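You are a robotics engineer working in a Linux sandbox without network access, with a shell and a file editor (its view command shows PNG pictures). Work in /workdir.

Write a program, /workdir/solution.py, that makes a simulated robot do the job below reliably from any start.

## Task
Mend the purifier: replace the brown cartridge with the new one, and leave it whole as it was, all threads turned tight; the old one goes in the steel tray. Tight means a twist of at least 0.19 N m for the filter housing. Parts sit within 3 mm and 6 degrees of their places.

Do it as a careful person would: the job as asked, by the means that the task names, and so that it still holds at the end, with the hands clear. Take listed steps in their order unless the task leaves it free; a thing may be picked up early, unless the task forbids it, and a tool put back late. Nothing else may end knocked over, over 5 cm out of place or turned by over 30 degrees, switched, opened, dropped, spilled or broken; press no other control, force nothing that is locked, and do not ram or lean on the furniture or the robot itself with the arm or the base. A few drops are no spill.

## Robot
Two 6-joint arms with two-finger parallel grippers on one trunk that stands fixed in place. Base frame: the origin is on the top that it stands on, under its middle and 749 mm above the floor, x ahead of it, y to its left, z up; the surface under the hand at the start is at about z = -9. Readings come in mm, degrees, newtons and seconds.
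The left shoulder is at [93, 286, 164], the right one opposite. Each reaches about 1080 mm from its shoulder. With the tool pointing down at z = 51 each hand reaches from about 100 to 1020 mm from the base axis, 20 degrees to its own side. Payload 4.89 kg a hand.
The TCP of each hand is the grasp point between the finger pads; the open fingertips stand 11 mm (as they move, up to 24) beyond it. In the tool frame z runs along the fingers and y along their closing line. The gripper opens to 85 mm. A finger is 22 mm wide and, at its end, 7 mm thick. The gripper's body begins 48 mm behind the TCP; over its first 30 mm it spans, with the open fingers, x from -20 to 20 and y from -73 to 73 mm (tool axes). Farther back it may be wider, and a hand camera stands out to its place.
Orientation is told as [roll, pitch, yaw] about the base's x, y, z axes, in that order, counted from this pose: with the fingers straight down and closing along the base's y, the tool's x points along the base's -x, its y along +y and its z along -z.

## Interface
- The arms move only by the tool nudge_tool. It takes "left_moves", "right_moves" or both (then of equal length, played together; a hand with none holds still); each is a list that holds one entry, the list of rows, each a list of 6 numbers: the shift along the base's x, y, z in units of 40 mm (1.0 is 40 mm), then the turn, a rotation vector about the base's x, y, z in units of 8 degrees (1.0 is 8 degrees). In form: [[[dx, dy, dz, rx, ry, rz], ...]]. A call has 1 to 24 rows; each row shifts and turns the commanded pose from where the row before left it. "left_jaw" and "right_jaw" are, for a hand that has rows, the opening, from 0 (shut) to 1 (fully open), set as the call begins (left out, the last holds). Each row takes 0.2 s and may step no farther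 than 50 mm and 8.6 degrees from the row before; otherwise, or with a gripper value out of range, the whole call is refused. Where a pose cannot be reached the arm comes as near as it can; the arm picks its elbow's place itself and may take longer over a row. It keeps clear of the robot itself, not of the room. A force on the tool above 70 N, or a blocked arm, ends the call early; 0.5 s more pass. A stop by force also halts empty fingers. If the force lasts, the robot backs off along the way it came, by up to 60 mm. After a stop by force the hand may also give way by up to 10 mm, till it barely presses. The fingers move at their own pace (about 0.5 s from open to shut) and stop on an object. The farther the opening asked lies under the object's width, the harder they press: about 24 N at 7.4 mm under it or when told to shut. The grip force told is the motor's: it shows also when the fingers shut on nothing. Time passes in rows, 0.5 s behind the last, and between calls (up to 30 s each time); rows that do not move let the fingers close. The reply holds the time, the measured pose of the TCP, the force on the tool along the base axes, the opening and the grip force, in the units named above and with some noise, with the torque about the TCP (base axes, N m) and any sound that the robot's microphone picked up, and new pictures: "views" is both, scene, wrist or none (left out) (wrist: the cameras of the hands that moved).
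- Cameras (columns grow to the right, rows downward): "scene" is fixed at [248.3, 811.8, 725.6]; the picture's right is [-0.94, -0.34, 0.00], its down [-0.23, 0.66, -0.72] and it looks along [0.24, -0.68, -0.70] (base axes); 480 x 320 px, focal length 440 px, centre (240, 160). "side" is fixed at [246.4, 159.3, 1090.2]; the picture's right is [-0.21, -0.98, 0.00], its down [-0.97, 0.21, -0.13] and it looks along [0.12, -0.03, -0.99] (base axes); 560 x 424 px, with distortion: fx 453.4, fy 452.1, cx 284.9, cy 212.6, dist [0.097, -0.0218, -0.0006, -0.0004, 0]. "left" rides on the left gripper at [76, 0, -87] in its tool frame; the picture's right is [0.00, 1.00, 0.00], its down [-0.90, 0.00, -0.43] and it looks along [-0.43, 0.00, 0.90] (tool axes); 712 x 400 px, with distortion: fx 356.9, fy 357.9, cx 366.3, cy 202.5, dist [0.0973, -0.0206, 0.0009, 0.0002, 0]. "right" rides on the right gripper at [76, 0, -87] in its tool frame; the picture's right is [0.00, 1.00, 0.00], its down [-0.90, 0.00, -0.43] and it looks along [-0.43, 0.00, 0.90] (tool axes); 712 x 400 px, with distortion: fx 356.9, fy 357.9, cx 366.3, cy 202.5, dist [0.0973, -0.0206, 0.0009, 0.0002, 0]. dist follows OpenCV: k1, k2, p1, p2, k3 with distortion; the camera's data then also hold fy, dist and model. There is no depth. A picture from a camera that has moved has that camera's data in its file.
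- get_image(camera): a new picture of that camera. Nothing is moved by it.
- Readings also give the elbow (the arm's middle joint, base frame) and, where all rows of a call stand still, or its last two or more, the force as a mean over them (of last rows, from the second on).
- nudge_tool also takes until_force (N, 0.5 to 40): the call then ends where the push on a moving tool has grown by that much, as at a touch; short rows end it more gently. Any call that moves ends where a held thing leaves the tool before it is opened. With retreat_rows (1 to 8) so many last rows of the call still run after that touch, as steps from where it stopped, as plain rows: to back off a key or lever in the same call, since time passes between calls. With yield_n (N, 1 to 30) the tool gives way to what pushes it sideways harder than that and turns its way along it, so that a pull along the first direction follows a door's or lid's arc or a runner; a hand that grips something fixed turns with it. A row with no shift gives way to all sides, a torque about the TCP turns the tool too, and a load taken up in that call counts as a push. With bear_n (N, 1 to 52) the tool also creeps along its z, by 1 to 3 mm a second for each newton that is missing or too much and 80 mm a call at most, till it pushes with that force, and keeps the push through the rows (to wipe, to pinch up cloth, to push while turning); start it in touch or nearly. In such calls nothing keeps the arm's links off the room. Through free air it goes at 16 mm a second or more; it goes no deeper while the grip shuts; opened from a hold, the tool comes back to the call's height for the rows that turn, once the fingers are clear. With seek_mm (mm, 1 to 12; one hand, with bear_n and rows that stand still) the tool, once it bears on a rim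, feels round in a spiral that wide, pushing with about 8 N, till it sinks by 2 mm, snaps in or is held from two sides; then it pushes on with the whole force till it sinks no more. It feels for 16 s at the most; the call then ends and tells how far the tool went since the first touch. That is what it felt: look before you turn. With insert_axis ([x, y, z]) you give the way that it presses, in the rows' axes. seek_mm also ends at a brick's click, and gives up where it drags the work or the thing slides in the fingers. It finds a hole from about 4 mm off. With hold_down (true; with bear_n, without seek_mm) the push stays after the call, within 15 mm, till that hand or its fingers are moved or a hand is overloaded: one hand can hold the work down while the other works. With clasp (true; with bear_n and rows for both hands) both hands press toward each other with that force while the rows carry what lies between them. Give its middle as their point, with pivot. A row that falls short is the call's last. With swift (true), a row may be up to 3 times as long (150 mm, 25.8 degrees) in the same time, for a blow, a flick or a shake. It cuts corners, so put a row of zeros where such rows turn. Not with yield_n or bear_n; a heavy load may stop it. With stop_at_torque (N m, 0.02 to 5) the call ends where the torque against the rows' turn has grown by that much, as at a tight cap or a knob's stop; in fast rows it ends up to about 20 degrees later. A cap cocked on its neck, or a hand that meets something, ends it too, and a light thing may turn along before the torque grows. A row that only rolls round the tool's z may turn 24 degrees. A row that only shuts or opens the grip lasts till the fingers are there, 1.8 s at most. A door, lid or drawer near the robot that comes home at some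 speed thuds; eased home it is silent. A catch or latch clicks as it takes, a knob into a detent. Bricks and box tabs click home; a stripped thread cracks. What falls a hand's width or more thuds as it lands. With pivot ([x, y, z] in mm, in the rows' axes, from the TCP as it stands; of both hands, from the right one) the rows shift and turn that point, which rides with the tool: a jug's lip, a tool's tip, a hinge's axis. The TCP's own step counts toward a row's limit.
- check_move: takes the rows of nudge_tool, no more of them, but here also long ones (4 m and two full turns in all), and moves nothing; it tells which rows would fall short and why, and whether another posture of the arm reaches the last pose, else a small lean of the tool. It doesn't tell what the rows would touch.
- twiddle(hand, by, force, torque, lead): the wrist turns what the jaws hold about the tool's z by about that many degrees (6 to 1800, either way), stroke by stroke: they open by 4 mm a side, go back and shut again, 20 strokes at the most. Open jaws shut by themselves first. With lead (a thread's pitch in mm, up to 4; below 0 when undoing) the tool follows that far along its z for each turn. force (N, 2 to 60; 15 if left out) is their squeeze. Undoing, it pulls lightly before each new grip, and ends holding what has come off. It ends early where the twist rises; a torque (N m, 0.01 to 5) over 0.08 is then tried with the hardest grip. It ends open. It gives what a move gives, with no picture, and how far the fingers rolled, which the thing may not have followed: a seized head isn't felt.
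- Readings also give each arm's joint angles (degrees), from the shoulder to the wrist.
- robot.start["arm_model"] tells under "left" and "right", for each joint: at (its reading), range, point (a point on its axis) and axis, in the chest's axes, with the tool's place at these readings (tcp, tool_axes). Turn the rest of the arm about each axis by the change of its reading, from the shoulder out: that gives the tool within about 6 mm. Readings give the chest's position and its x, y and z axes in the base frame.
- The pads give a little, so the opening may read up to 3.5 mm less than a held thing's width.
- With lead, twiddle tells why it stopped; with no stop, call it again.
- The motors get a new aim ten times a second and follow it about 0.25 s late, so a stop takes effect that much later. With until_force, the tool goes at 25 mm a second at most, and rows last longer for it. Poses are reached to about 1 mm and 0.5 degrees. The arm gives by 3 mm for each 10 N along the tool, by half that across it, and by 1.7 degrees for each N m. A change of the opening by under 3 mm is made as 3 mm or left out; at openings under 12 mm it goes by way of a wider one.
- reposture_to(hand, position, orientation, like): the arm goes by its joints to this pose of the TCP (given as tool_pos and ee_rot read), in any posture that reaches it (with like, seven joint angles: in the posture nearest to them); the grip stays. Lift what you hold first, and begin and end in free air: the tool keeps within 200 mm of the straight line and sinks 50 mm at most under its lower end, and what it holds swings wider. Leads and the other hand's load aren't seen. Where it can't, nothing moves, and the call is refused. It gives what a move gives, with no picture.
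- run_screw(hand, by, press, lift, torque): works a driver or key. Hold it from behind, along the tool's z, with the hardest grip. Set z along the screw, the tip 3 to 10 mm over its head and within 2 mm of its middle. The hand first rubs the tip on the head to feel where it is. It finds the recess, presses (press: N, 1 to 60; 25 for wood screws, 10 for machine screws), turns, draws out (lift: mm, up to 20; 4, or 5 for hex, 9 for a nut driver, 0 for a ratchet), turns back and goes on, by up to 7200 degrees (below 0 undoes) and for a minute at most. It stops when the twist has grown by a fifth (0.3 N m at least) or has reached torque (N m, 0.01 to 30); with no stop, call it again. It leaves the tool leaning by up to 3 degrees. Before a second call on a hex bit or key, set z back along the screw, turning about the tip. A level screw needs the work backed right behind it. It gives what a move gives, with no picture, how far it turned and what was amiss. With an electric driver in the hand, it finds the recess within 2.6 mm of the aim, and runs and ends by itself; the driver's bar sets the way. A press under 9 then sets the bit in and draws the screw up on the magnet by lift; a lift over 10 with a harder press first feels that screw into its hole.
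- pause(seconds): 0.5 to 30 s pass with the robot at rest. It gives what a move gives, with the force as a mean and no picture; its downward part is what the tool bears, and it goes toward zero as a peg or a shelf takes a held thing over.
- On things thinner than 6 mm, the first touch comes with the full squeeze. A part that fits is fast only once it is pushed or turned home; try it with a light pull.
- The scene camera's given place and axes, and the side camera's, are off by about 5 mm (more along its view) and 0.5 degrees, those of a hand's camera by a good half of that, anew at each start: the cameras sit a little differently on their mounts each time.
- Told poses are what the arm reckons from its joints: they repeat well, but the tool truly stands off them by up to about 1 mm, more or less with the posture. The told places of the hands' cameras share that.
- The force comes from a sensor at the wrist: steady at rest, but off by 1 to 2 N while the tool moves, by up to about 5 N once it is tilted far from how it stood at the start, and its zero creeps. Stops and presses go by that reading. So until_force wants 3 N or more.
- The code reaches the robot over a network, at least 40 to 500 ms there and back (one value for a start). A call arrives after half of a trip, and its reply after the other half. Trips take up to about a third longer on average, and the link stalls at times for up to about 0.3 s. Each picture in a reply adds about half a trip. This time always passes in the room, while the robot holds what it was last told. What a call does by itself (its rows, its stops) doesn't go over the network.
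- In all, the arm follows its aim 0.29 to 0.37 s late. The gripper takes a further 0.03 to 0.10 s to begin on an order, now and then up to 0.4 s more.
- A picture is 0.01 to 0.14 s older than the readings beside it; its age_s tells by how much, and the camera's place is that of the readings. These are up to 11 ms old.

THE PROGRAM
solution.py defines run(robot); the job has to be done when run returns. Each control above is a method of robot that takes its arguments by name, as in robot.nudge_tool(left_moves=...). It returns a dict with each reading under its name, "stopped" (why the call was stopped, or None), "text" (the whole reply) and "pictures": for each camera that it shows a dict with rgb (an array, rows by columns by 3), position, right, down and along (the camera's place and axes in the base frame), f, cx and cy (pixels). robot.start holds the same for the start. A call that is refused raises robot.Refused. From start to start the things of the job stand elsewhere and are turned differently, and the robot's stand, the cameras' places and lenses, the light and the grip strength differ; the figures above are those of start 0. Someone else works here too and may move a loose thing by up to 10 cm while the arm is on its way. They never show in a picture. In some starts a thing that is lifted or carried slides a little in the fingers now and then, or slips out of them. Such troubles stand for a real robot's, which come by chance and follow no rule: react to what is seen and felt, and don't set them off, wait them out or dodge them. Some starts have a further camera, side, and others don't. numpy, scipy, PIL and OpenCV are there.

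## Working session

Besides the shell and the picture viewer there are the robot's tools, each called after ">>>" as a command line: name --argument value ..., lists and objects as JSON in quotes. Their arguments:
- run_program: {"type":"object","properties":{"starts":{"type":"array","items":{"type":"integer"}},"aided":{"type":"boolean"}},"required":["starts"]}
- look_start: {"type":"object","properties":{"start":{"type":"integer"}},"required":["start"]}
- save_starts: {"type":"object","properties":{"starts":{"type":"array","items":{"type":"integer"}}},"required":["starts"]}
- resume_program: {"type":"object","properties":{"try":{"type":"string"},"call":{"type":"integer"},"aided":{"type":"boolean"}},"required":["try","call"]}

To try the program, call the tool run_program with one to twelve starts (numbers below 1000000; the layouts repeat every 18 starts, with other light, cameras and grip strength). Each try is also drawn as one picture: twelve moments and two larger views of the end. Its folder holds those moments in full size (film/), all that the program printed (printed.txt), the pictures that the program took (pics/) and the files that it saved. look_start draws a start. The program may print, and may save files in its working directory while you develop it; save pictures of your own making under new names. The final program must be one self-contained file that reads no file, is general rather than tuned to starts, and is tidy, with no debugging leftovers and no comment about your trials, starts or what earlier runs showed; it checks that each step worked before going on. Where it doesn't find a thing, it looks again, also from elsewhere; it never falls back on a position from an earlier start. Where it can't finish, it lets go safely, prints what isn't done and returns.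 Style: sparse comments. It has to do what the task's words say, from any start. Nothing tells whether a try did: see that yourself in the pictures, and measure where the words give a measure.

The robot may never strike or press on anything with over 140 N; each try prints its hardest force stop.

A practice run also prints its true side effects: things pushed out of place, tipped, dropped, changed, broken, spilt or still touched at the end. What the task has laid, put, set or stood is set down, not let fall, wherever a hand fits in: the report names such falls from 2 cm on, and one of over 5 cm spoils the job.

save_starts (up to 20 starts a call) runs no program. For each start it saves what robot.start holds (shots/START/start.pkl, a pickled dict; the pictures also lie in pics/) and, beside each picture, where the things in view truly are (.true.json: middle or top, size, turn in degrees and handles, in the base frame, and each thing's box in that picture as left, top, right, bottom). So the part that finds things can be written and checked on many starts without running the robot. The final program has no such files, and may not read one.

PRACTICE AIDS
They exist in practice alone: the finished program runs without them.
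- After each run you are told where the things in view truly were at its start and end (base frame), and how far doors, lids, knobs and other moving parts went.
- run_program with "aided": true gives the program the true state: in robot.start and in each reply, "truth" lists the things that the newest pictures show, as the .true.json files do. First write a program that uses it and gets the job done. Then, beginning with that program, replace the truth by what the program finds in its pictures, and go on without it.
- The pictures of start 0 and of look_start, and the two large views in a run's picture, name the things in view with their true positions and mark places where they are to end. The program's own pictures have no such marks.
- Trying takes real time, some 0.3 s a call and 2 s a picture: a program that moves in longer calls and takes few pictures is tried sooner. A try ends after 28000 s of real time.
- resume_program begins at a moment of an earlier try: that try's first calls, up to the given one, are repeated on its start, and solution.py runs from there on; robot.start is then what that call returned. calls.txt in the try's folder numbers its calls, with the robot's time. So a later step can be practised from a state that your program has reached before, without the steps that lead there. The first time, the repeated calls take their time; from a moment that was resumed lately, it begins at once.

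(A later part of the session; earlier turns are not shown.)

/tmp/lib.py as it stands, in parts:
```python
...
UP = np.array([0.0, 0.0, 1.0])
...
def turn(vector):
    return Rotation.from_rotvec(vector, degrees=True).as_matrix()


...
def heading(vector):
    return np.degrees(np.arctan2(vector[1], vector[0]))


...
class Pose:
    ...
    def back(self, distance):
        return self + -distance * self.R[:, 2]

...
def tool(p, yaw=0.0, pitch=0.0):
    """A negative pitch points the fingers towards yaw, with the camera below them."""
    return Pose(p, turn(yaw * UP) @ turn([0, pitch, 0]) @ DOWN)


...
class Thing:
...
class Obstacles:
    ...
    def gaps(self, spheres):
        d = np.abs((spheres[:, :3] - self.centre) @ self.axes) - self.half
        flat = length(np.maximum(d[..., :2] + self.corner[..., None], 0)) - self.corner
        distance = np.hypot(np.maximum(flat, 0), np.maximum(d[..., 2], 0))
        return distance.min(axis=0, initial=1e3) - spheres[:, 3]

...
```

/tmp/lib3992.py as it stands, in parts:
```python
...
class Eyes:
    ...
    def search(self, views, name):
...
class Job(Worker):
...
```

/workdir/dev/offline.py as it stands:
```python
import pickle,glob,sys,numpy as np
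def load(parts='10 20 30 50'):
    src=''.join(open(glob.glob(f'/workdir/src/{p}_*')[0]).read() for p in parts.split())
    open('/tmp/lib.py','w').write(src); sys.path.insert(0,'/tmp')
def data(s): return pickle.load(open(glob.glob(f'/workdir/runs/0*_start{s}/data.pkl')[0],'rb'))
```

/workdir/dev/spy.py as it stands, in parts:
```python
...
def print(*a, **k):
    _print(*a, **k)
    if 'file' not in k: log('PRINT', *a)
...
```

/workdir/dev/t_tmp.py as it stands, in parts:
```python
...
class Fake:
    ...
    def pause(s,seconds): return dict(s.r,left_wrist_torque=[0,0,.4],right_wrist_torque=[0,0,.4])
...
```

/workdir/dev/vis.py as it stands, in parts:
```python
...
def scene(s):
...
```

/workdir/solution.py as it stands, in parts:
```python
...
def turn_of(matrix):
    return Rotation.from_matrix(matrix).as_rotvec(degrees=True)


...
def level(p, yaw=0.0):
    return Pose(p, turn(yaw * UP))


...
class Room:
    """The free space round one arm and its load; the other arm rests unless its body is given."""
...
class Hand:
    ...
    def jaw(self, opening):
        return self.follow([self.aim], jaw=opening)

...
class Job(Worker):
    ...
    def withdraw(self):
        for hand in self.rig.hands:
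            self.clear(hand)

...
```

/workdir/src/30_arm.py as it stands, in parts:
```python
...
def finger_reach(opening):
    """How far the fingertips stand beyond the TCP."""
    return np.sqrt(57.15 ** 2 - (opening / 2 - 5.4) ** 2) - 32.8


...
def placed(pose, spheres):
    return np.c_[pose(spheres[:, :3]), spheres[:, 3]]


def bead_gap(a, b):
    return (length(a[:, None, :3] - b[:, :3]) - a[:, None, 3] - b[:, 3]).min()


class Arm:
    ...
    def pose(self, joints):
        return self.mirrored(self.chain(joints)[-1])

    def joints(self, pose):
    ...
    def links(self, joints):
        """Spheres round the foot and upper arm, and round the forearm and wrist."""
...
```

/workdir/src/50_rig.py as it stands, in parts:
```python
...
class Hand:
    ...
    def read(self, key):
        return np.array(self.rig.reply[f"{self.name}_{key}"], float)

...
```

```bash
cd /workdir && tail -50 runs/017_start43/log.txt; cat dev/vis.py; ls shots; ls runs/017_start43/pics | tail -8; ls runs/017_start43/film
```

```text
 155.5   touch unscrew [-0.5 -0.  -5.3] [-0.7  0.3 -1.4] True
 164.6   close housing 56.0 37.0 [-0.7 -1.9  0.7] 
 168.4   stroke [320.   0.] [224.1 120.9 139.5] [-3.6 -2.5 -2.8] -0.03
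 169.9   touch unscrew [ 0.2 -0.7 -4.9] [-2.3 -3.8 -0.5] True
 179.6   close housing 55.3 36.9 [-1.7 -4.2  0.7] 
 183.3   stroke [320.   0.] [224.4 121.  141.7] [-1.4 -5.4 -0.9] -0.04
 184.7   touch unscrew [ 0.5 -0.6 -4.9] [-1.7 -3.6 -0.4] True
 193.9   close housing 54.9 37.0 [-1.3 -6.6  1.2] 
 197.7   stroke [320.   0.] [223.3 123.4 144.5] [-1.3 -2.9 -1.9] -0.01
 219.1  held v15 housing 0.82 [  1.1   1.2 112.1] [-0.1 -0.6] open 54.9 err [-1.6  0.5  0.2] 0.1s
 226.1   touch set_down [ 0.1  0.3 13. ] [0.3 0.1 0.4] True
 230.5  confirm v16 l housing 0.83 [ 0.1 -0.3  0. ] err [-0.9  0.7 -0.5] 
 230.5 STEP draw the stopper
 236.1  confirm v17 l cage 0.74 [-2.6 -3.6  0.4] err [-2.7 -4.6 -0.8] 
 242.6  confirm v18 l cage 0.47 [1.7 1.3 0.8] err [-1.  -3.4 -0.1] 
 245.2   close cage 45.5 37.0 [ 0.8 -0.2 -2.5] 
 252.2  confirm v19 r cage 0.87 [ 1.9  1.4 -0.1] err [-0.1 -1.  -0.2] 
 258.4  confirm v20 r cage 0.83 [-0.3  0.1 -0. ] err [-0.4 -0.9 -0.2] 
 261.3   close stopper 14.7 36.9 [-0.3  0.   0.8] 
 268.7   touch draw_stopper [ 0.3  0.3 -0.2] [0.  0.4 0.8] True
 281.0 STEP take the cage off
 286.4  confirm v21 l cage 0.78 [-0.3  1.4 -0.1] err [-0.7  1.5 -0.3] 
 292.6  confirm v22 l cage 0.75 [-0.2 -0.3 -0.1] err [-0.9  1.3 -0.4] 
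 295.4   close cage 46.5 37.4 [ 0.  -0.1  0.5] 
 304.9  held v23 cage 0.67 [-0.9  0.  79. ] [0.3 0. ] open 45.8 err [-0.1 -0.2 -0.7] 1.2s
 313.3   touch set_down [ 1.  -0.6 12.3] [0.4 0.2 0.2] True
 317.6  confirm v24 l cage 0.83 [ 0.7 -0.  -0. ] err [-0.3  1.  -0.6] 
 317.6 STEP put the brown cartridge in the tray
 322.4  confirm v25 l old 0.87 [0.7 0.5 0. ] err [-0.4  0.4 -1.1] 
 328.5  confirm v26 l old 0.85 [ 0.1  0.2 -0. ] err [-0.3  0.6 -1.1] 
 331.5   close old 38.1 36.8 [0.1 0.4 0.8] 
 339.5  held v27 old 0.81 [ 0.9  0.4 77.1] [-1.  -0.1] open 38.1 err [-0.   0.7 -2.2] 0.0s
 339.5  confirm v27 l tray 0.74 [ 0.1  2.  -0.1] err [ 0.7  1.1 -1.2] 
 347.6   touch set_down [-0.2 -0.3 12. ] [ 0.4 -0.3  0.5] True
 351.8  confirm v28 l old 0.84 [-0.7 -0.8  0. ] err [-0.1  0.3 -1.5] 
 351.8 STEP put the new cartridge in
 351.8 PRINT Trying to put the new cartridge in: the new lies where no hand can stand it up
 373.3  search new 0.76 [156.  509.6  10. ] tilt 90 err [0.4 0.4 0. ]  8s
 395.7  confirm v34 r new 0.77 [-0.4 -0.  -0.1] err [-0.8 -0.  -0.1] 
 399.0   TEXT right hand out of reach, approached as far as the arm can: row 5 (row 5: the arm would meet the robot's body; short by 5.0 mm and 0.0 degrees)
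 399.0   touch grasp [ 17.8 -32.2  37. ] [ 1.2 -1.4  2.2] FAIL
 399.0 PRINT Trying to put the new cartridge in: the right arm fell short
 401.5   TEXT right hand out of reach, approached as far as the arm can: row 1 (row 1: the arm would meet the other arm; short by 5.0 mm and 0.0 degrees)
 401.5 PRINT Trying to put the new cartridge in: the right arm fell short
 404.0   TEXT right hand out of reach, approached as far as the arm can: row 1 (row 1: the arm would meet the other arm; short by 15.0 mm and 0.0 degrees)
 404.0 PRINT Trying to put the new cartridge in: the right arm fell short
 406.4   TEXT right hand out of reach, approached as far as the arm can: row 1 (row 1: the arm would meet the other arm; short by 18.0 mm and 0.0 degrees)
 406.4 PRINT Trying to put the new cartridge in: the right arm fell short
 408.8   TEXT right hand out of reach, approached as far as the arm can: row 1 (row 1: the arm would meet the other arm; short by 18.0 mm and 0.0 degrees)
 408.8 PRINT Not done: put the new cartridge in, put the cage back, press the stopper home, screw the housing tight, put the locking bar back, take the hands away
from offline import *; load('10 20 30 40 50')
from lib import *
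import json
np.set_printoptions(precision=2,suppress=True,linewidth=220)
NOB=np.zeros((0,4))
CAM=Pose((76,0,-87),np.c_[[0,1,0],[-0.9031,0,-0.4293],[-0.4293,0,0.9031]])
def tcp(rep,h): return Pose(rep[h+'_tool_pos'],Rotation.from_euler('xyz',rep[h+'_ee_rot'],degrees=True).as_matrix()@DOWN)
def body(d,rep):
    return np.vstack([b for h in ('left','right') for b in (*Arm(h,d['start']).links(np.delete(rep[h+'_joint angles'],2)),placed(tcp(rep,h),hand_beads(rep[h+'_opening'])))])
def picture(f):
    j=json.load(open(f.replace('.png','')+'.json')); j['rgb']=cv2.imread(f.replace('.png','')+'.png')[...,::-1]; return j
def draw(view,group,others=[],zoom=2,size=None,label='',gamma=.7):
    pts,px,n=view.outline(group,others)
    im=(255*(np.clip(view.rgb[...,::-1],0,255)/255)**gamma).astype(np.uint8)
    if len(px)==0: px=view.middle[None]; n=np.array([[1.,0]])
    c=(px.min(0)+px.max(0))/2
    if size: zoom=min(size[0]/(np.ptp(px[:,0])+24),size[1]/(np.ptp(px[:,1])+24),6)
    else: size=tuple((view.size*zoom).astype(int)); c=view.size/2
    M=np.array([[zoom,0,size[0]/2-zoom*c[0]],[0,zoom,size[1]/2-zoom*c[1]]])
    im=cv2.warpAffine(im,M,size,flags=cv2.INTER_CUBIC)
    off,cl=view.edges(px,n,3)
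    for p,o,w in zip(px@M[:,:2].T+M[:,2],off,cl):
        cv2.circle(im,tuple((p*16).astype(int)),20,(0,255,0) if w>.5 and abs(o)<1 else (0,255,255) if w>.5 else (0,0,255),-1,cv2.LINE_AA,4)
    cv2.putText(im,label,(3,14),0,.45,(255,255,0),1,cv2.LINE_AA)
    return im
def show(ims,c,f='/tmp/m.png'):
    ims=ims+[ims[0]*0]*(-len(ims)%c)
    cv2.imwrite(f,np.vstack([np.hstack(ims[i:i+c]) for i in range(0,len(ims),c)]))
TOLD={'left':Pose((76.3,-.55,-87.3),turn([0,-.06,-.02])@CAM.R),'right':Pose((76.7,.05,-86.2),turn([0,-.06,-.02])@CAM.R)}
def mount_of(pics,h):
    vs=[]
    for p in pics:
        v=View(p,Pose(),NOB); v.told=Pose(TOLD[h].p,Rotation.from_matrix(TOLD[h].R).as_matrix()); v.remount(Pose()); vs.append(v)
    C=vs[0].camera; best=[]
    for dz in range(-15,16,3):
        F=Thing('fingers',Pose(-C.p/length(C.p)*dz))
        F.pose+=slide(vs,[F],[],8,.5)[1]
        fit(vs,[F],[],(4,4,4,.05,.05,.2),C); best.append((agreement(vs,[F],[]),dz,F))
    F=max(best)[2]
    return C.inverse()*F.pose.inverse()*C,vs,F
def scene(s):
    d=data(s); T=d['truth']; z=T['purifier base']['foot_top_z'][0]
    yaw=T['purifier base']['yaw']; R=turn(yaw*UP)
    o=np.mean([np.array(T[n]['centre'])-R[:,0]*x for n,x in (('purifier base',75),('brown cartridge',0),('carbon block',95),('locking bar',47.5))],0)
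    P=level([*o[:2],z],yaw); th={}
    th['purifier']=Thing('purifier',P); th['housing']=Thing('housing',P+HOUSING_Z*UP); th['bar']=Thing('bar',P*Pose((47.5,0,BAR_Z))); th['old']=Thing('old',P+SOCKET_Z*UP)
    l=T['purifier leaflet']; th['leaflet']=Thing('leaflet',level(l['centre'][:2]+[z],l['yaw'])*Pose((0,-95,0),turn([60,0,0])))
    for k,n in (('stand','peg stand'),('tray','steel tray')): th[k]=Thing(k,level(T[n]['centre'][:2]+[z],T[n]['yaw']))
    n=T['new cartridge']; th['new']=Thing('new',level(n['centre'],n['yaw'])*Pose(R=turn([n['tilt'],0,0]))*Pose((0,0,-41.5)))
    M={h:mount_of([v['pic'] for v in d['views'] if v['hand']==h][:3],h)[0] for h in ('left','right')}
    vs=[]
    for v in d['views']:
        w=View(v['pic'],M[v['hand']],body(d,v['reply'])); w.tag=v['tag']; w.h=v['hand']; w.tcp=tcp(v['reply'],v['hand']); vs.append(w)
    return d,th,vs
def bundle(cases,reach=3,sig=2.0,tie={}):
    "cases: (views, group, others, spread, frame); prints the radial / vertical change wanted for every edge"
    import scipy.sparse as sp, scipy.sparse.linalg as sl
    cols={}; R=[];C=[];V=[];b=[];w=[];pri={};keys=[]
    def col(k,s): pri[k]=s; return cols.setdefault(k,len(cols))
    for ci,(views,group,others,spread,frame) in enumerate(cases):
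        frame=frame or Pose(group[0].centre)
        for view in views:
            for th in group:
                eye=th.pose.inverse()(view.camera.p)
                for pi,part in enumerate(th.parts):
                    for kind,m in zip([k for k in 'lh' if k in part.edges]+['s','s'],part.marks(eye)):
                        P=th.pose(m[:,:3]); ok=view.shows(P,group+others)
                        if not ok.any(): continue
                        m=m[ok];P=P[ok]; px=view.project(P); t=view.project(P+.1*m[:,3:]@th.pose.R.T)-px; n=t[:,::-1]*[1,-1]/length(t)[:,None]
                        off,cl=view.edges(px,n,reach); d=lambda mv:((view.project(P+.1*mv)-px)*n).sum(1)*10
                        rel=(m[:,:3]-part.centre)*[1,1,0]; core=np.clip(rel,-(part.half-part.corner),part.half-part.corner)*[1,1,0]; out=rel-core; out/=length(out)[:,None]+1e-9
                        name=tie.get((th.name,pi),(th.name,pi))
                        ent=[]
                        if part.corner==part.half[0]: ent.append((col((*name,'r'),sig),d(out@th.pose.R.T)))
                        else: ent+=[(col((*name,a),sig),d((out*e)@th.pose.R.T)) for a,e in zip('xy',np.eye(3))]
                        if abs(part.centre[:2]).max()>0 and th.name in('fingers','bar'): ent.append((col((*name,'at'),sig),d(th.pose.R@np.sign(part.centre*[1,1,0]))))
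                        if th.name=='purifier' and pi==0: ent+=[(col((*name,'at'+a),sig),d(th.pose.R@e)) for a,e in zip('xy',np.eye(3))]
                        if kind!='s': ent.append((col((*name,kind),sig),d(th.pose.R[:,2])))
                        for k,mv in enumerate([*frame.R.T,*(np.cross(np.radians(a),P-frame.p) for a in frame.R.T)]): ent.append((col((ci,k),spread[k]),d(mv)))
                        i=np.arange(len(off))+len(b); b+=list(off); w+=list(cl); keys+=[(*name,kind)]*len(off)
                        for c,v in ent: R.append(i);C.append(i*0+c);V.append(v)
    A=sp.csr_matrix((np.concatenate(V),(np.concatenate(R),np.concatenate(C)))); b=np.array(b); w=np.array(w); x=np.zeros(A.shape[1]); P=sp.diags([1/pri[k]**2 for k in cols])
    for s in (3,2,1.5,1,.8,.8):
        W=sp.diags(w/(1+((b-A@x)/s)**2)**2/4); x=sl.spsolve((A.T@W@A+P).tocsc(),A.T@W@b)
    r=b-A@x; out={}
    for k,c in cols.items():
        if isinstance(k[0],str): out.setdefault(k[:2],[]).append('%s %+.2f'%(k[2],x[c]))
    ka=np.array([str(k) for k in keys])
    for k in sorted(out):
        print(k,' '.join(out[k]),' | hits',' '.join('%s %.2f(%d)'%(e,(w*(abs(r)<1))[ka==str((*k,e))].mean(),(ka==str((*k,e))).sum()) for e in 'lhs' if (ka==str((*k,e))).any()))
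0
1
10
11
12
13
14
15
16
17
2
3
4
5
6
7
8
9
168_right.json
168_right.png
171_right.json
171_right.png
173_left.json
173_left.png
178_right.json
178_right.png
00_0s.png
01_17s.png
02_65s.png
03_108s.png
04_130s.png
05_157s.png
06_178s.png
07_209s.png
08_251s.png
09_295s.png
10_348s.png
11_409s.png
```

View /workdir/runs/017_start43/film.png

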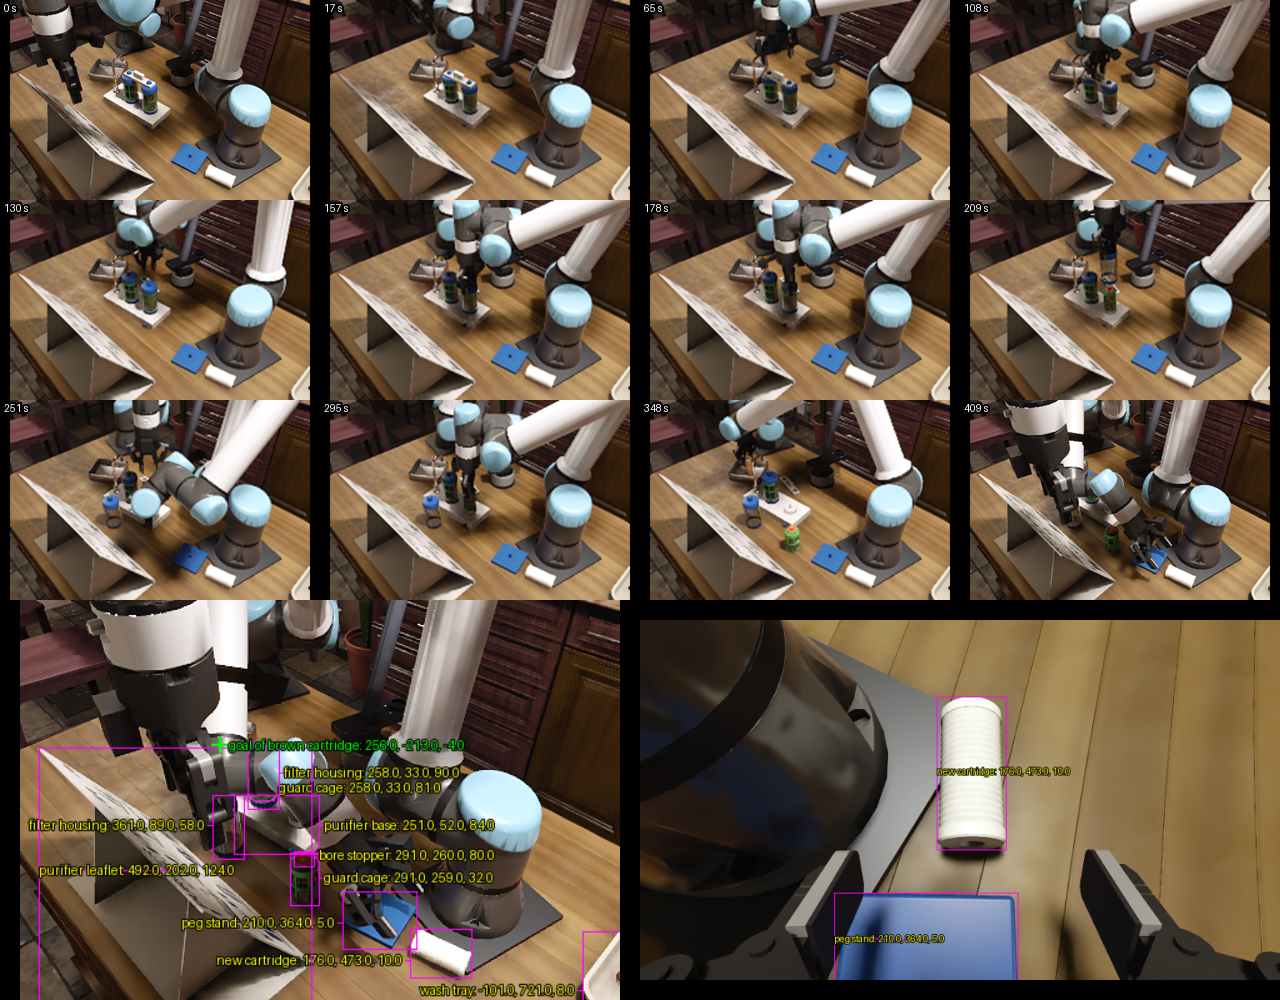

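```bash
cd /workdir/dev && cat offline.py t_chk.py; cat > t_g.py <<'E'
import sys,glob,pickle,os
from offline import *
exec(''.join(open(f).read() for f in sorted(glob.glob('/workdir/src/*.py'))))
np.set_printoptions(precision=1,suppress=True,linewidth=200)
class R: 
    start=pickle.load(open('/workdir/shots/7/start.pkl','rb'))
def state(f):
    d=pickle.load(open(f,'rb')); j=Job(R()); j.rig.table=d['table']
    for n,p in d['things'].items(): j.things[n]=Thing(n,Pose(**p))
    return j,d
if __name__=='__main__':
    j,d=state('/workdir/runs/017_start43/v034.pkl'); th=j.things['new']; print(j.rig.left.arm.root, th.centre, th.pose.R[:,2])
    def parts(room,pose):
        q=room.arm.joints(pose)
        if q is None: return None
        inner,outer=room.arm.links(q); hand=placed(pose,room.carried); whole=np.r_[inner,outer,hand]
        return np.array([(hand[:,2]-hand[:,3]).min()-room.table,room.obstacles.gaps(whole).min(),bead_gap(hand,inner),bead_gap(hand,room.other),bead_gap(np.r_[inner,outer],room.other)]),q
    for hand in j.rig.hands:
        room=j.room(hand,'new')
        for s,lean,side,swing in product((.2,.5,.8),(-60,-45,-30,-15,0,15,30,45,60),(0,1),(-15,0,15)):
            point,axis=th.pose(s*83*UP),th.pose.R[:,2]
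            grip=tool(point,heading(axis)+180*side,lean*(1-2*side)); grip=Pose(point,turn(axis*swing)@grip.R).back(finger_reach(38)-9)
            r=parts(room,grip)
            if r and r[0].min()>0 and min(r[0][2:])>12: print(hand.name,s,lean,side,swing,*r)
E
python3 t_g.py; for s in $(seq 0 17); do python3 - <<E
import json,glob
for f in glob.glob('/workdir/shots/$s/pics/*scene.true.json')+glob.glob('/workdir/shots/$s/*scene.true.json'):
    j=json.load(open(f)); j=j['things'] if isinstance(j,dict) else j
    print($s,[(t['name'][:5],t.get('centre') or t.get('middle'),t.get('yaw'),t.get('tilt')) for t in j if t['name'] in('new cartridge','peg stand')])
E
done
```

```text
import pickle,glob,sys,numpy as np
def load(parts='10 20 30 50'):
    src=''.join(open(glob.glob(f'/workdir/src/{p}_*')[0]).read() for p in parts.split())
    open('/tmp/lib.py','w').write(src); sys.path.insert(0,'/tmp')
def data(s): return pickle.load(open(glob.glob(f'/workdir/runs/0*_start{s}/data.pkl')[0],'rb'))
from offline import *; load()
from lib import *
import re,collections
out=pickle.load(open(glob.glob('/workdir/runs/*/chk.pkl')[0],'rb')); st=data(18)['start']
print(collections.Counter(re.sub(r'[\d., ]+',' ',t)[:150] for h,q,t in out).most_common(12))
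def feat(h,q):
    A=Arm(h,st); inner,outer=A.links(q); hb=placed(A.pose(q),hand_beads(85)); n,u,el,wr,fl,_=A.chain(q)
    return np.round([q[2],q[1],q[3],q[4],bead_gap(hb,inner),bead_gap(outer[-9:],inner),bead_gap(np.r_[hb,outer],POLE),bead_gap(hb[:-2],outer[:-7])])
bad=[];good=[]
for h,qs,t in out:
    m=re.search(r'short: row (\d+)',t)
    if m: i=int(m[1])-1; bad.append((feat(h,qs[i-1]),feat(h,qs[i]),t[t.index('('):][:60]))
    else: good.append(feat(h,qs[-1]))
print(len(good),np.min(good,0),np.max(good,0))
np.set_printoptions(linewidth=200,suppress=True)
for b in sorted(bad,key=lambda b:b[1][0]): print(b[0].astype(int),b[1].astype(int),b[2][8:40])
[ 60.  419.9 164.1] [176.5 473.4  10. ] [ 0.5 -0.9 -0. ]
left 0.8 45 0 -15 [  0.8  20.5  19.4 534.7 400. ] [ -7.2  -2.3 155.6 120.6 125.8 -63.1]
left 0.8 60 0 -15 [  0.    1.   21.1 506.1 408.5] [  2.3  11.1 150.3 111.9 131.9 -46.9]
right 0.8 15 0 -15 [  3.1  33.3 402.5  14.5  50.3] [ 66.8  64.2  39.9 101.6  69.1 128.8]
right 0.8 15 1 -15 [  3.1  33.3 402.5  14.5  50.3] [ 66.8  64.2  39.9 101.6  69.1 -51.2]
right 0.8 30 0 -15 [  1.8  28.5 401.4  17.2  43.9] [ 63.6  58.6  57.6 122.6  57.3 130.1]
right 0.8 30 1 -15 [  1.8  28.5 401.4  17.2  43.9] [ 63.6  58.6  57.6 122.6  57.3 -49.9]
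right 0.8 45 0 -15 [  0.8  20.5 385.8  19.4  59.7] [ 60.8  58.   68.8 143.9  45.6 134.6]
right 0.8 45 0 0 [  8.6   7.2 372.5  13.5  37.6] [ 62.7  56.1  75.2 160.   53.7 132.8]
right 0.8 45 1 0 [  8.6   1.5 372.5  13.5  37.6] [ 62.7  56.1  75.2 160.   53.7 -47.2]
0 [('new c', [382.0, 400.0, 44.0], 5.0, 0), ('peg s', [398.0, 379.0, 4.0], -130.0, 0)]
1 [('new c', [298.0, 413.0, 9.0], 128.0, 90)]
2 [('new c', [371.0, 389.0, 44.0], 109.0, 0), ('peg s', [336.0, 398.0, 3.0], -76.0, 0)]
3 [('new c', [358.0, 367.0, 10.0], 42.0, 90)]
4 [('new c', [268.0, 454.0, 14.0], -18.0, 90), ('peg s', [356.0, 292.0, 8.0], -114.0, 0)]
5 [('new c', [358.0, 315.0, 44.0], 160.0, 0), ('peg s', [388.0, 351.0, 4.0], -86.0, 0)]
6 [('new c', [198.0, 248.0, 18.0], 131.0, 90), ('peg s', [309.0, 315.0, 12.0], -112.0, 0)]
7 [('new c', [188.0, 467.0, 15.0], 19.0, 90)]
8 [('new c', [534.0, 291.0, 18.0], -108.0, 90), ('peg s', [449.0, 346.0, 13.0], -109.0, 0)]
9 [('new c', [259.0, 297.0, 18.0], -58.0, 90)]
10 [('new c', [354.0, 390.0, 53.0], -123.0, 0), ('peg s', [312.0, 423.0, 13.0], -82.0, 0)]
11 [('new c', [381.0, 482.0, 14.0], -33.0, 90), ('peg s', [288.0, 405.0, 8.0], -121.0, 0)]
12 [('new c', [381.0, 368.0, 47.0], -162.0, 0), ('peg s', [360.0, 328.0, 7.0], -99.0, 0)]
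13 [('new c', [383.0, 255.0, 53.0], -110.0, 0), ('peg s', [391.0, 284.0, 12.0], -91.0, 0)]
14 [('new c', [468.0, 353.0, 16.0], -126.0, 90), ('peg s', [348.0, 393.0, 11.0], -127.0, 0)]
15 [('new c', [403.0, 270.0, 53.0], -4.0, 0), ('peg s', [440.0, 259.0, 12.0], -78.0, 0)]
16 [('new c', [356.0, 434.0, 44.0], 161.0, 0), ('peg s', [312.0, 420.0, 4.0], -104.0, 0)]
17 [('new c', [215.0, 534.0, 13.0], -125.0, 90), ('peg s', [321.0, 447.0, 7.0], -88.0, 0)]
```

```bash
cd /workdir && cat src/*.py > solution.py && cat >> solution.py <<'E'

import pickle
def run(robot):
    j=Job(robot); j.rig.table=-9; out=[]
    j.withdraw()
    def check(hand,poses,jaw):
        s=[hand.aim]+poses
        rows=[np.r_[(b.p-a.p)/40,turn_of(b.R@a.R.T)/8].tolist() for a,b in zip(s,s[1:])]
        k={hand.name+'_moves':[rows]}
        if jaw is not None: k[hand.name+'_jaw']=jaw/85
        try: r=robot.check_move(**k)
        except robot.Refused as e: return 'REFUSED '+str(e)
        if not out: print(r)
        return r['text']
    for opening in (56,85):
      for h in j.rig.hands: h.jaw(opening)
      for c in ((176,473),(168,460)):
        pose=level((*c,10),28)*Pose(R=turn([90,0,0]))*Pose((0,0,-41.5))
        for hand in j.rig.hands:
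            room=Room(hand,56)
            for s,lean,side,swing in product((.1,.25,.75,.9),(-60,-45,-30,-15,15,30,45,60),(0,1),(-25,-15,0,15,25)):
                point,axis=pose(s*83*UP),pose.R[:,2]
                grip=tool(point,heading(axis)+180*side,lean*(1-2*side)); grip=Pose(point,turn(axis*swing)@grip.R).back(finger_reach(38)-9)
                hand.arm.limits[2,1]=168
                q=hand.arm.joints(grip); qh=hand.arm.joints(grip.back(70)+100*UP)
                if q is None or qh is None or (s-.5)*lean<0: continue
                inner,outer=hand.arm.links(q); hb=placed(grip,room.carried)
                g=min(bead_gap(hb,inner),bead_gap(hb,room.other))
                if g<3 or g>45 or (opening==85 and c[0]==168): continue
                q0=hand.joints
                path=[hand.arm.pose(q0+(qh-q0)*t) for t in np.arange(1,9)/8]+[grip.back(70),grip.back(30),grip]
                t=check(hand,path,None)
                out.append((opening,c,hand.name,s,lean,side,swing,g,q,t))
    pickle.dump(out,open('chk2.pkl','wb')); print(len(out),robot.pause(seconds=.5)['clock'])
    print(check(hand,path,30))
E
```

```text
(no output)
```

>>> run_program --starts '[43]' --aided true

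```text
start 43: the program ran to its end; ended at 119 s after 353 calls; force stops 0; side effects: none; picture: runs/018_start43/film.png
truly, at the start (base frame, mm): purifier base middle [251.0, 51.0, 84.0], turned -69.0 degrees; new cartridge middle [176.0, 473.0, 10.0], turned 28.0 degrees; carbon block middle [258.0, 33.0, 77.0], turned -69.0 degrees; guard cage middle [224.0, 121.0, 81.0], turned -69.0 degrees; guard cage middle [258.0, 33.0, 81.0], turned -69.0 degrees; locking bar middle [241.0, 77.0, 155.0], turned -69.0 degrees; filter housing middle [224.0, 121.0, 90.0], turned -69.0 degrees; filter housing middle [258.0, 33.0, 90.0], turned -69.0 degrees; brown cartridge middle [224.0, 121.0, 77.0], turned -69.0 degrees; scrap top [256.0, -213.0, -4.0], turned -42.0 degrees; purifier leaflet middle [492.0, 202.0, 124.0], turned -76.0 degrees
truly, at the end (base frame, mm): purifier base middle [251.0, 51.0, 84.0], turned -69.0 degrees; new cartridge middle [176.0, 473.0, 10.0], turned 28.0 degrees; carbon block middle [258.0, 33.0, 77.0], turned -69.0 degrees; guard cage middle [224.0, 121.0, 81.0], turned -69.0 degrees; guard cage middle [258.0, 33.0, 81.0], turned -69.0 degrees; locking bar middle [241.0, 77.0, 155.0], turned -69.0 degrees; filter housing middle [224.0, 121.0, 90.0], turned -69.0 degrees; filter housing middle [258.0, 33.0, 90.0], turned -69.0 degrees; brown cartridge middle [224.0, 121.0, 77.0], turned -69.0 degrees; scrap top [256.0, -213.0, -4.0], turned -42.0 degrees; purifier leaflet middle [492.0, 202.0, 124.0], turned -76.0 degrees
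{'stopped': None, 'text': "left hand would fall short: row 11 (row 11: the arm would meet the robot's body; short by 10.0 mm and 0.0 degrees; no clear posture reaches the last pose from here; it does with the tool turned by [-17.0, 8.0, -24.0] degrees about the base axes)", 'left hand would fall short': "row 11 (row 11: the arm would meet the robot's body; short by 10.0 mm and 0.0 degrees; no clear posture reaches the last pose from here; it does with the tool turned by [-17.0, 8.0, -24.0] degrees about the base axes)", 'truth': [{'name': 'purifier base', 'centre': [251.0, 51.0, 84.0], 'size': [260.0, 110.0, 186.0], 'yaw': -69.0, 'tilt': 0, 'foot_top_z': [-8.0, 177.0]}, {'name': 'new cartridge', 'centre': [176.0, 473.0, 10.0], 'size': [38.0, 38.0, 83.0], 'yaw': 28.0, 'tilt': 90, 'foot_top_z': [-17.0, 37.0]}, {'name': 'carbon block', 'centre': [258.0, 33.0, 77.0], 'size': [38.0, 38.0, 83.0], 'yaw': -69.0, 'tilt': 0, 'foot_top_z': [35.0, 118.0]}, {'name': 'guard cage', 'centre': [224.0, 121.0, 81.0], 'size': [46.0, 46.0, 81.0], 'yaw': -69.0, 'tilt': 0, 'foot_top_z': [40.0, 121.0]}, {'name': 'guard cage', 'centre': [258.0, 33.0, 81.0], 'size': [46.0, 46.0, 81.0], 'yaw': -69.0, 'tilt': 0, 'foot_top_z': [40.0, 121.0]}, {'name': 'locking bar', 'centre': [241.0, 77.0, 155.0], 'size': [128.0, 30.0, 32.0], 'yaw': -69.0, 'tilt': 0, 'foot_top_z': [139.0, 171.0]}, {'name': 'filter housing', 'centre': [224.0, 121.0, 90.0], 'size': [56.0, 56.0, 133.0], 'yaw': -69.0, 'tilt': 0, 'foot_top_z': [23.0, 156.0]}, {'name': 'filter housing', 'centre': [258.0, 33.0, 90.0], 'size': [56.0, 56.0, 133.0], 'yaw': -69.0, 'tilt': 0, 'foot_top_z': [23.0, 156.0]}, {'name': 'brown cartridge', 'centre': [224.0, 121.0, 77.0], 'size': [38.0, 38.0, 83.0], 'yaw': -69.0, 'tilt': 0, 'foot_top_z': [35.0, 118.0]},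 {'name': 'scrap', 'top': [256.0, -213.0, -4.0], 'size': [144.0, 124.0], 'yaw': -42.0}, {'name': 'purifier leaflet', 'centre': [492.0, 202.0, 124.0], 'size': [420.0, 193.0, 265.0], 'yaw': -76.0, 'tilt': 0, 'foot_top_z': [-8.0, 257.0]}], 'pictures': {}}
345 118.3
right hand would fall short: row 8, 9, 10, 11 (row 8: the arm would meet the other arm; short by 45.0 mm and 6.0 degrees; another posture of the arm reaches the last pose)
```

```bash
cd /workdir && python3 - <<'E'
import pickle,re,numpy as np
np.set_printoptions(precision=0,suppress=True,linewidth=200)
o=pickle.load(open('runs/018_start43/chk2.pkl','rb'))
import collections
for op,c,h,s,lean,side,swing,g,q,t in o:
    m=re.search(r'short: row (\d+)',t)
    if op==56 and (h=='left' or not m or int(m[1])==11 and g>14) and abs(swing)<20: print(c,h[0],s,lean,side,swing,round(g),q[2:5], 'OK' if not m else m[1]+' '+re.search(r'meet (.*?);',t)[1][4:9]+' '+re.search(r'short by (\S+)',t)[1] if 'meet' in t else t[:100])
print([t for *_,t in o if 'short' not in t][:1])
a={x[1:7]:x for x in o if x[0]==56}
print(collections.Counter((('short' in x[-1]),('short' in a[x[1:7]][-1])) for x in o if x[0]==85))
print(sorted((round(x[7]),x[2][0]) for x in o if x[0]==56 and 'short' not in x[-1]))
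print(sorted((round(x[7]),x[2][0],round(x[8][2])) for x in o if x[0]==56 and 'short: row 11' in x[-1]))
E
```

```text
(176, 473) l 0.1 -60 0 -15 15 [149.  97.  92.] 11 robot 21.0
(176, 473) l 0.1 -60 0 15 8 [154.  98.  91.] 8 robot 25.0
(176, 473) l 0.1 -60 1 -15 15 [149.  97.  92.] 11 robot 21.0
(176, 473) l 0.1 -45 0 -15 14 [153. 100.  93.] 11 robot 21.0
(176, 473) l 0.1 -45 0 15 4 [160.  95.  91.] 7 robot 13.0
(176, 473) l 0.1 -30 0 -15 12 [158. 103.  94.] 10 robot 5.0
(176, 473) l 0.1 -15 0 -15 10 [161. 105.  97.] 10 robot 36.0
(176, 473) l 0.25 -60 0 -15 10 [151.  97.  92.] 11 robot 33.0
(176, 473) l 0.25 -60 1 -15 4 [151.  97.  92.] 9 robot 101.0
(176, 473) l 0.25 -45 0 -15 9 [155. 100.  93.] 8 robot 7.0
(176, 473) l 0.25 -30 0 -15 8 [158. 101.  94.] 8 robot 7.0
(176, 473) l 0.25 -15 0 -15 7 [161. 103.  96.] 9 robot 99.0
(176, 473) l 0.75 15 0 -15 12 [163. 119. 108.] 10 robot 10.0
(176, 473) l 0.75 15 1 -15 12 [163. 119. 108.] 10 robot 10.0
(176, 473) l 0.75 30 0 -15 14 [161. 125. 118.] 11 robot 31.0
(176, 473) l 0.75 30 1 -15 14 [161. 125. 118.] 11 robot 31.0
(176, 473) l 0.75 45 0 -15 16 [157. 122. 127.] 11 robot 26.0
(176, 473) l 0.75 45 0 0 10 [162. 132. 130.] 10 robot 11.0
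(176, 473) l 0.75 45 1 -15 16 [157. 122. 127.] 11 robot 26.0
(176, 473) l 0.75 45 1 0 10 [162. 132. 130.] 10 robot 11.0
(176, 473) l 0.75 60 0 -15 17 [151. 113. 133.] 11 robot 23.0
(176, 473) l 0.75 60 0 0 13 [155. 119. 136.] 11 robot 21.0
(176, 473) l 0.75 60 0 15 9 [158. 124. 139.] OK
(176, 473) l 0.75 60 1 -15 17 [151. 113. 133.] 11 robot 23.0
(176, 473) l 0.75 60 1 0 13 [155. 119. 136.] 11 robot 21.0
(176, 473) l 0.75 60 1 15 9 [158. 124. 139.] OK
(176, 473) l 0.9 15 0 -15 17 [162. 118. 107.] 11 robot 25.0
(176, 473) l 0.9 15 1 -15 17 [162. 118. 107.] 11 robot 25.0
(176, 473) l 0.9 30 0 -15 20 [159. 123. 117.] 11 robot 18.0
(176, 473) l 0.9 30 1 -15 20 [159. 123. 117.] 11 robot 18.0
(176, 473) l 0.9 45 0 -15 22 [155. 120. 125.] 11 robot 14.0
(176, 473) l 0.9 45 0 0 16 [160. 129. 128.] 11 robot 6.0
(176, 473) l 0.9 45 0 15 13 [164. 139. 133.] 11 robot 30.0
(176, 473) l 0.9 45 1 -15 22 [155. 120. 125.] 11 robot 14.0
(176, 473) l 0.9 45 1 0 16 [160. 129. 128.] 11 robot 6.0
(176, 473) l 0.9 45 1 15 13 [164. 139. 133.] 11 robot 30.0
(176, 473) l 0.9 60 0 -15 24 [149. 111. 131.] OK
(176, 473) l 0.9 60 0 0 20 [153. 116. 134.] OK
(176, 473) l 0.9 60 0 15 17 [155. 120. 137.] OK
(176, 473) l 0.9 60 1 -15 24 [149. 111. 131.] 11 robot 4.0
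(176, 473) l 0.9 60 1 0 20 [153. 116. 134.] OK
(176, 473) l 0.9 60 1 15 17 [155. 120. 137.] OK
(176, 473) r 0.75 45 0 -15 16 [ 69. 146.  46.] 11 robot 25.0
(176, 473) r 0.75 45 1 -15 16 [ 69. 146.  46.] 11 robot 25.0
(176, 473) r 0.75 60 0 -15 17 [ 74. 171.  36.] 11 robot 22.0
(176, 473) r 0.75 60 1 -15 17 [ 74. 171.  36.] 11 robot 22.0
(176, 473) r 0.9 15 0 -15 17 [ 44. 104.  69.] 11 robot 24.0
(176, 473) r 0.9 15 1 -15 17 [ 44. 104.  69.] 11 robot 24.0
(176, 473) r 0.9 30 0 -15 20 [ 61. 125.  57.] 11 robot 18.0
(176, 473) r 0.9 30 1 -15 20 [ 61. 125.  57.] 11 robot 18.0
(176, 473) r 0.9 45 0 -15 22 [ 71. 146.  46.] 11 robot 12.0
(176, 473) r 0.9 45 1 -15 22 [ 71. 146.  46.] 11 robot 12.0
(176, 473) r 0.9 60 0 -15 24 [ 76. 172.  36.] OK
(176, 473) r 0.9 60 0 0 20 [ 79. 182.  43.] OK
(176, 473) r 0.9 60 1 -15 24 [ 76. 172.  36.] OK
(176, 473) r 0.9 60 1 0 20 [ 79. 182.  43.] OK
(168, 460) l 0.75 30 0 -15 6 [161. 122. 117.] 10 robot 16.0
(168, 460) l 0.75 30 1 -15 6 [161. 122. 117.] 10 robot 16.0
(168, 460) l 0.75 45 0 -15 9 [157. 119. 125.] 10 robot 6.0
(168, 460) l 0.75 45 0 0 3 [161. 127. 128.] 10 robot 18.0
(168, 460) l 0.75 45 1 -15 9 [157. 119. 125.] 10 robot 6.0
(168, 460) l 0.75 45 1 0 3 [161. 127. 128.] 10 robot 18.0
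(168, 460) l 0.75 60 0 -15 10 [151. 111. 131.] 11 robot 31.0
(168, 460) l 0.75 60 0 0 7 [154. 116. 133.] 10 robot 8.0
(168, 460) l 0.75 60 0 15 4 [156. 120. 136.] 11 robot 23.0
(168, 460) l 0.75 60 1 -15 10 [151. 111. 131.] 11 robot 31.0
(168, 460) l 0.75 60 1 0 7 [154. 116. 133.] 10 robot 8.0
(168, 460) l 0.9 15 0 -15 9 [163. 115. 107.] 10 robot 23.0
(168, 460) l 0.9 15 1 -15 9 [163. 115. 107.] 10 robot 23.0
(168, 460) l 0.9 30 0 -15 13 [159. 120. 116.] 11 robot 31.0
(168, 460) l 0.9 30 0 0 6 [166. 128. 118.] 10 robot 15.0
(168, 460) l 0.9 30 1 -15 13 [159. 120. 116.] 11 robot 31.0
(168, 460) l 0.9 30 1 0 6 [166. 128. 118.] 10 robot 15.0
(168, 460) l 0.9 45 0 -15 15 [155. 117. 124.] 11 robot 24.0
(168, 460) l 0.9 45 0 0 11 [159. 125. 127.] 11 robot 31.0
(168, 460) l 0.9 45 0 15 8 [163. 133. 131.] 11 robot 29.0
(168, 460) l 0.9 45 1 -15 15 [155. 117. 124.] 11 robot 24.0
(168, 460) l 0.9 45 1 0 11 [159. 125. 127.] 11 robot 31.0
(168, 460) l 0.9 45 1 15 8 [163. 133. 131.] 11 robot 29.0
(168, 460) l 0.9 60 0 -15 15 [149. 109. 129.] 11 robot 19.0
(168, 460) l 0.9 60 0 0 13 [152. 113. 132.] OK
(168, 460) l 0.9 60 0 15 13 [154. 117. 135.] OK
(168, 460) l 0.9 60 1 -15 15 [149. 109. 129.] 11 robot 19.0
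(168, 460) l 0.9 60 1 0 13 [152. 113. 132.] OK
(168, 460) r 0.9 45 0 -15 15 [ 75. 148.  46.] 11 robot 23.0
(168, 460) r 0.9 45 1 -15 15 [ 75. 148.  46.] 11 robot 23.0
(168, 460) r 0.9 60 0 -15 15 [ 79. 173.  36.] 11 robot 17.0
(168, 460) r 0.9 60 1 -15 15 [ 79. 173.  36.] 11 robot 17.0
['every row is in reach']
Counter({(True, True): 112, (True, False): 9, (False, False): 4})
[(4, 'l'), (9, 'l'), (9, 'l'), (9, 'l'), (13, 'l'), (13, 'l'), (13, 'l'), (13, 'l'), (17, 'l'), (17, 'l'), (17, 'l'), (20, 'l'), (20, 'l'), (20, 'r'), (20, 'r'), (24, 'l'), (24, 'r'), (24, 'r')]
[(4, 'l', 152), (4, 'l', 156), (8, 'l', 163), (8, 'l', 163), (10, 'l', 151), (10, 'l', 151), (10, 'l', 151), (10, 'r', 77), (10, 'r', 77), (11, 'l', 149), (11, 'l', 149), (11, 'l', 159), (11, 'l', 159), (11, 'r', 75), (11, 'r', 75), (12, 'l', 153), (12, 'l', 153), (12, 'r', 68), (12, 'r', 68), (13, 'l', 150), (13, 'l', 155), (13, 'l', 155), (13, 'l', 159), (13, 'l', 159), (13, 'l', 164), (13, 'l', 164), (13, 'r', 65), (13, 'r', 65), (14, 'l', 148), (14, 'l', 148), (14, 'l', 153), (14, 'l', 161), (14, 'l', 161), (14, 'r', 58), (14, 'r', 58), (15, 'l', 149), (15, 'l', 149), (15, 'l', 149), (15, 'l', 149), (15, 'l', 152), (15, 'l', 155), (15, 'l', 155), (15, 'l', 155), (15, 'l', 157), (15, 'l', 158), (15, 'l', 158), (15, 'r', 75), (15, 'r', 75), (15, 'r', 79), (15, 'r', 79), (16, 'l', 155), (16, 'l', 155), (16, 'l', 157), (16, 'l', 157), (16, 'l', 160), (16, 'l', 160), (16, 'r', 57), (16, 'r', 57), (16, 'r', 69), (16, 'r', 69), (17, 'l', 147), (17, 'l', 147), (17, 'l', 151), (17, 'l', 151), (17, 'l', 151), (17, 'l', 151), (17, 'l', 162), (17, 'l', 162), (17, 'r', 44), (17, 'r', 44), (17, 'r', 71), (17, 'r', 71), (17, 'r', 74), (17, 'r', 74), (17, 'r', 77), (17, 'r', 77), (18, 'l', 157), (19, 'l', 147), (19, 'l',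 147), (19, 'l', 154), (19, 'l', 158), (19, 'l', 158), (20, 'l', 149), (20, 'l', 149), (20, 'l', 150), (20, 'l', 159), (20, 'l', 159), (20, 'r', 61), (20, 'r', 61), (20, 'r', 71), (20, 'r', 71), (21, 'l', 153), (21, 'l', 153), (21, 'l', 156), (21, 'l', 156), (21, 'r', 50), (21, 'r', 50), (21, 'r', 64), (21, 'r', 64), (22, 'l', 155), (22, 'l', 155), (22, 'r', 71), (22, 'r', 71), (24, 'l', 149), (24, 'l', 157), (24, 'l', 157), (25, 'l', 147), (25, 'l', 147), (25, 'l', 155), (25, 'l', 155), (25, 'r', 53), (25, 'r', 53), (25, 'r', 74), (25, 'r', 74), (26, 'l', 151), (26, 'l', 151), (26, 'r', 67), (26, 'r', 67)]
```

>>> save_starts --starts '[61,79,97,115,133,151,169,187,205,223,241,259,277,295,313,331,349,367,385,403]'

```text
start 61: the simulator could not run this start; take another
shots/79: start.pkl, pics/000_scene.true.json, pics/000_right.true.json, pics/000_left.true.json, pics/000_side.true.json
shots/97: start.pkl, pics/000_scene.true.json, pics/000_right.true.json, pics/000_left.true.json, pics/000_side.true.json
start 115: the simulator could not run this start; take another
shots/133: start.pkl, pics/000_scene.true.json, pics/000_right.true.json, pics/000_left.true.json, pics/000_side.true.json
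shots/151: start.pkl, pics/000_scene.true.json, pics/000_right.true.json, pics/000_left.true.json, pics/000_side.true.json
start 169: the simulator could not run this start; take another
shots/187: start.pkl, pics/000_scene.true.json, pics/000_right.true.json, pics/000_left.true.json, pics/000_side.true.json
shots/205: start.pkl, pics/000_scene.true.json, pics/000_right.true.json, pics/000_left.true.json, pics/000_side.true.json
shots/223: start.pkl, pics/000_scene.true.json, pics/000_right.true.json, pics/000_left.true.json, pics/000_side.true.json
shots/241: start.pkl, pics/000_scene.true.json, pics/000_right.true.json, pics/000_left.true.json, pics/000_side.true.json
shots/259: start.pkl, pics/000_scene.true.json, pics/000_right.true.json, pics/000_left.true.json, pics/000_side.true.json
shots/277: start.pkl, pics/000_scene.true.json, pics/000_right.true.json, pics/000_left.true.json, pics/000_side.true.json
shots/295: start.pkl, pics/000_scene.true.json, pics/000_right.true.json, pics/000_left.true.json, pics/000_side.true.json
shots/313: start.pkl, pics/000_scene.true.json, pics/000_right.true.json, pics/000_left.true.json, pics/000_side.true.json
shots/331: start.pkl, pics/000_scene.true.json, pics/000_right.true.json, pics/000_left.true.json, pics/000_side.true.json
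shots/349: start.pkl, pics/000_scene.true.json, pics/000_right.true.json, pics/000_left.true.json, pics/000_side.true.json
shots/367: start.pkl, pics/000_scene.true.json, pics/000_right.true.json, pics/000_left.true.json, pics/000_side.true.json
shots/385: start.pkl, pics/000_scene.true.json, pics/000_right.true.json, pics/000_left.true.json, pics/000_side.true.json
shots/403: start.pkl, pics/000_scene.true.json, pics/000_right.true.json, pics/000_left.true.json, pics/000_side.true.json
```

```bash
cd /workdir && python3 - <<'E'
import json,glob,pickle
for s in range(79,404,18):
  for f in glob.glob(f'/workdir/shots/{s}/pics/*scene.true.json'):
    j=json.load(open(f)); j=j['things'] if isinstance(j,dict) else j
    st=pickle.load(open(f'shots/{s}/start.pkl','rb'))
    print(s,[(t['name'][:5],t.get('centre') or t.get('middle'),t.get('yaw'),t.get('tilt')) for t in j if t['name'] in('new cartridge','peg stand','purifier base')], st['arm_model']['left']['point'][0], st['chest position'])
E
```

```text
79 [('purif', [251.0, 51.0, 92.0], -69.0, 0), ('new c', [285.0, 525.0, 18.0], -156.0, 90)] [60.0, 420.0, 0.0] [-0.1, 0.1, 163.9]
97 [('purif', [251.0, 51.0, 91.0], -69.0, 0), ('new c', [291.0, 510.0, 18.0], -163.0, 90)] [60.0, 420.0, 0.0] [-0.1, 0.0, 163.7]
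133 [('purif', [251.0, 51.0, 92.0], -69.0, 0), ('new c', [193.0, 472.0, 18.0], 28.0, 90), ('peg s', [210.0, 364.0, 12.0], -63.0, 0)] [60.0, 420.0, 0.0] [0.1, -0.1, 163.9]
151 [('purif', [251.0, 51.0, 84.0], -69.0, 0), ('new c', [186.0, 464.0, 10.0], 30.0, 90)] [60.0, 420.0, 0.0] [-0.0, -0.1, 164.1]
187 [('purif', [251.0, 51.0, 89.0], -69.0, 0), ('new c', [188.0, 475.0, 14.0], 23.0, 90)] [60.0, 420.0, 0.0] [0.0, -0.1, 164.0]
205 [('purif', [251.0, 51.0, 87.0], -69.0, 0), ('new c', [225.0, 406.0, 48.0], -11.0, 0)] [60.0, 420.0, 0.0] [-0.0, 0.0, 164.1]
223 [('purif', [251.0, 51.0, 88.0], -69.0, 0), ('new c', [186.0, 459.0, 14.0], 29.0, 90)] [60.0, 420.0, 0.0] [0.1, -0.0, 164.0]
241 [('purif', [251.0, 51.0, 89.0], -69.0, 0), ('new c', [188.0, 475.0, 14.0], 23.0, 90)] [60.0, 420.0, 0.0] [0.1, -0.0, 164.0]
259 [('purif', [251.0, 51.0, 93.0], -69.0, 0), ('new c', [160.0, 454.0, 18.0], -152.0, 90), ('peg s', [210.0, 364.0, 13.0], -63.0, 0)] [60.0, 420.0, -0.1] [0.1, -0.0, 164.0]
277 [('purif', [251.0, 51.0, 91.0], -69.0, 0), ('new c', [191.0, 467.0, 17.0], 26.0, 90)] [60.0, 420.0, 0.0] [0.0, -0.2, 163.8]
295 [('purif', [251.0, 51.0, 84.0], -69.0, 0), ('new c', [186.0, 476.0, 10.0], 22.0, 90), ('peg s', [210.0, 364.0, 4.0], -63.0, 0)] [60.0, 420.0, 0.0] [0.0, -0.0, 163.8]
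313 [('purif', [251.0, 51.0, 89.0], -69.0, 0), ('new c', [187.0, 473.0, 15.0], 25.0, 90), ('peg s', [210.0, 364.0, 9.0], -63.0, 0)] [60.0, 420.0, 0.0] [0.1, -0.2, 164.0]
331 [('purif', [251.0, 51.0, 92.0], -69.0, 0), ('new c', [196.0, 480.0, 17.0], 16.0, 90)] [60.0, 420.0, 0.0] [-0.0, -0.0, 164.1]
349 [('purif', [251.0, 51.0, 92.0], -69.0, 0), ('new c', [224.0, 410.0, 52.0], -3.0, 0)] [60.0, 420.0, 0.0] [-0.0, 0.0, 164.0]
367 [('purif', [251.0, 51.0, 89.0], -69.0, 0), ('new c', [199.0, 489.0, 15.0], 23.0, 90)] [60.0, 420.0, 0.0] [0.2, -0.1, 164.1]
385 [('purif', [251.0, 51.0, 92.0], -69.0, 0), ('new c', [227.0, 408.0, 52.0], 9.0, 0)] [60.0, 420.0, 0.0] [-0.1, -0.0, 163.8]
403 [('purif', [251.0, 51.0, 89.0], -69.0, 0), ('new c', [217.0, 408.0, 50.0], -26.0, 0)] [60.0, 420.0, 0.0] [-0.0, -0.0, 163.9]
```

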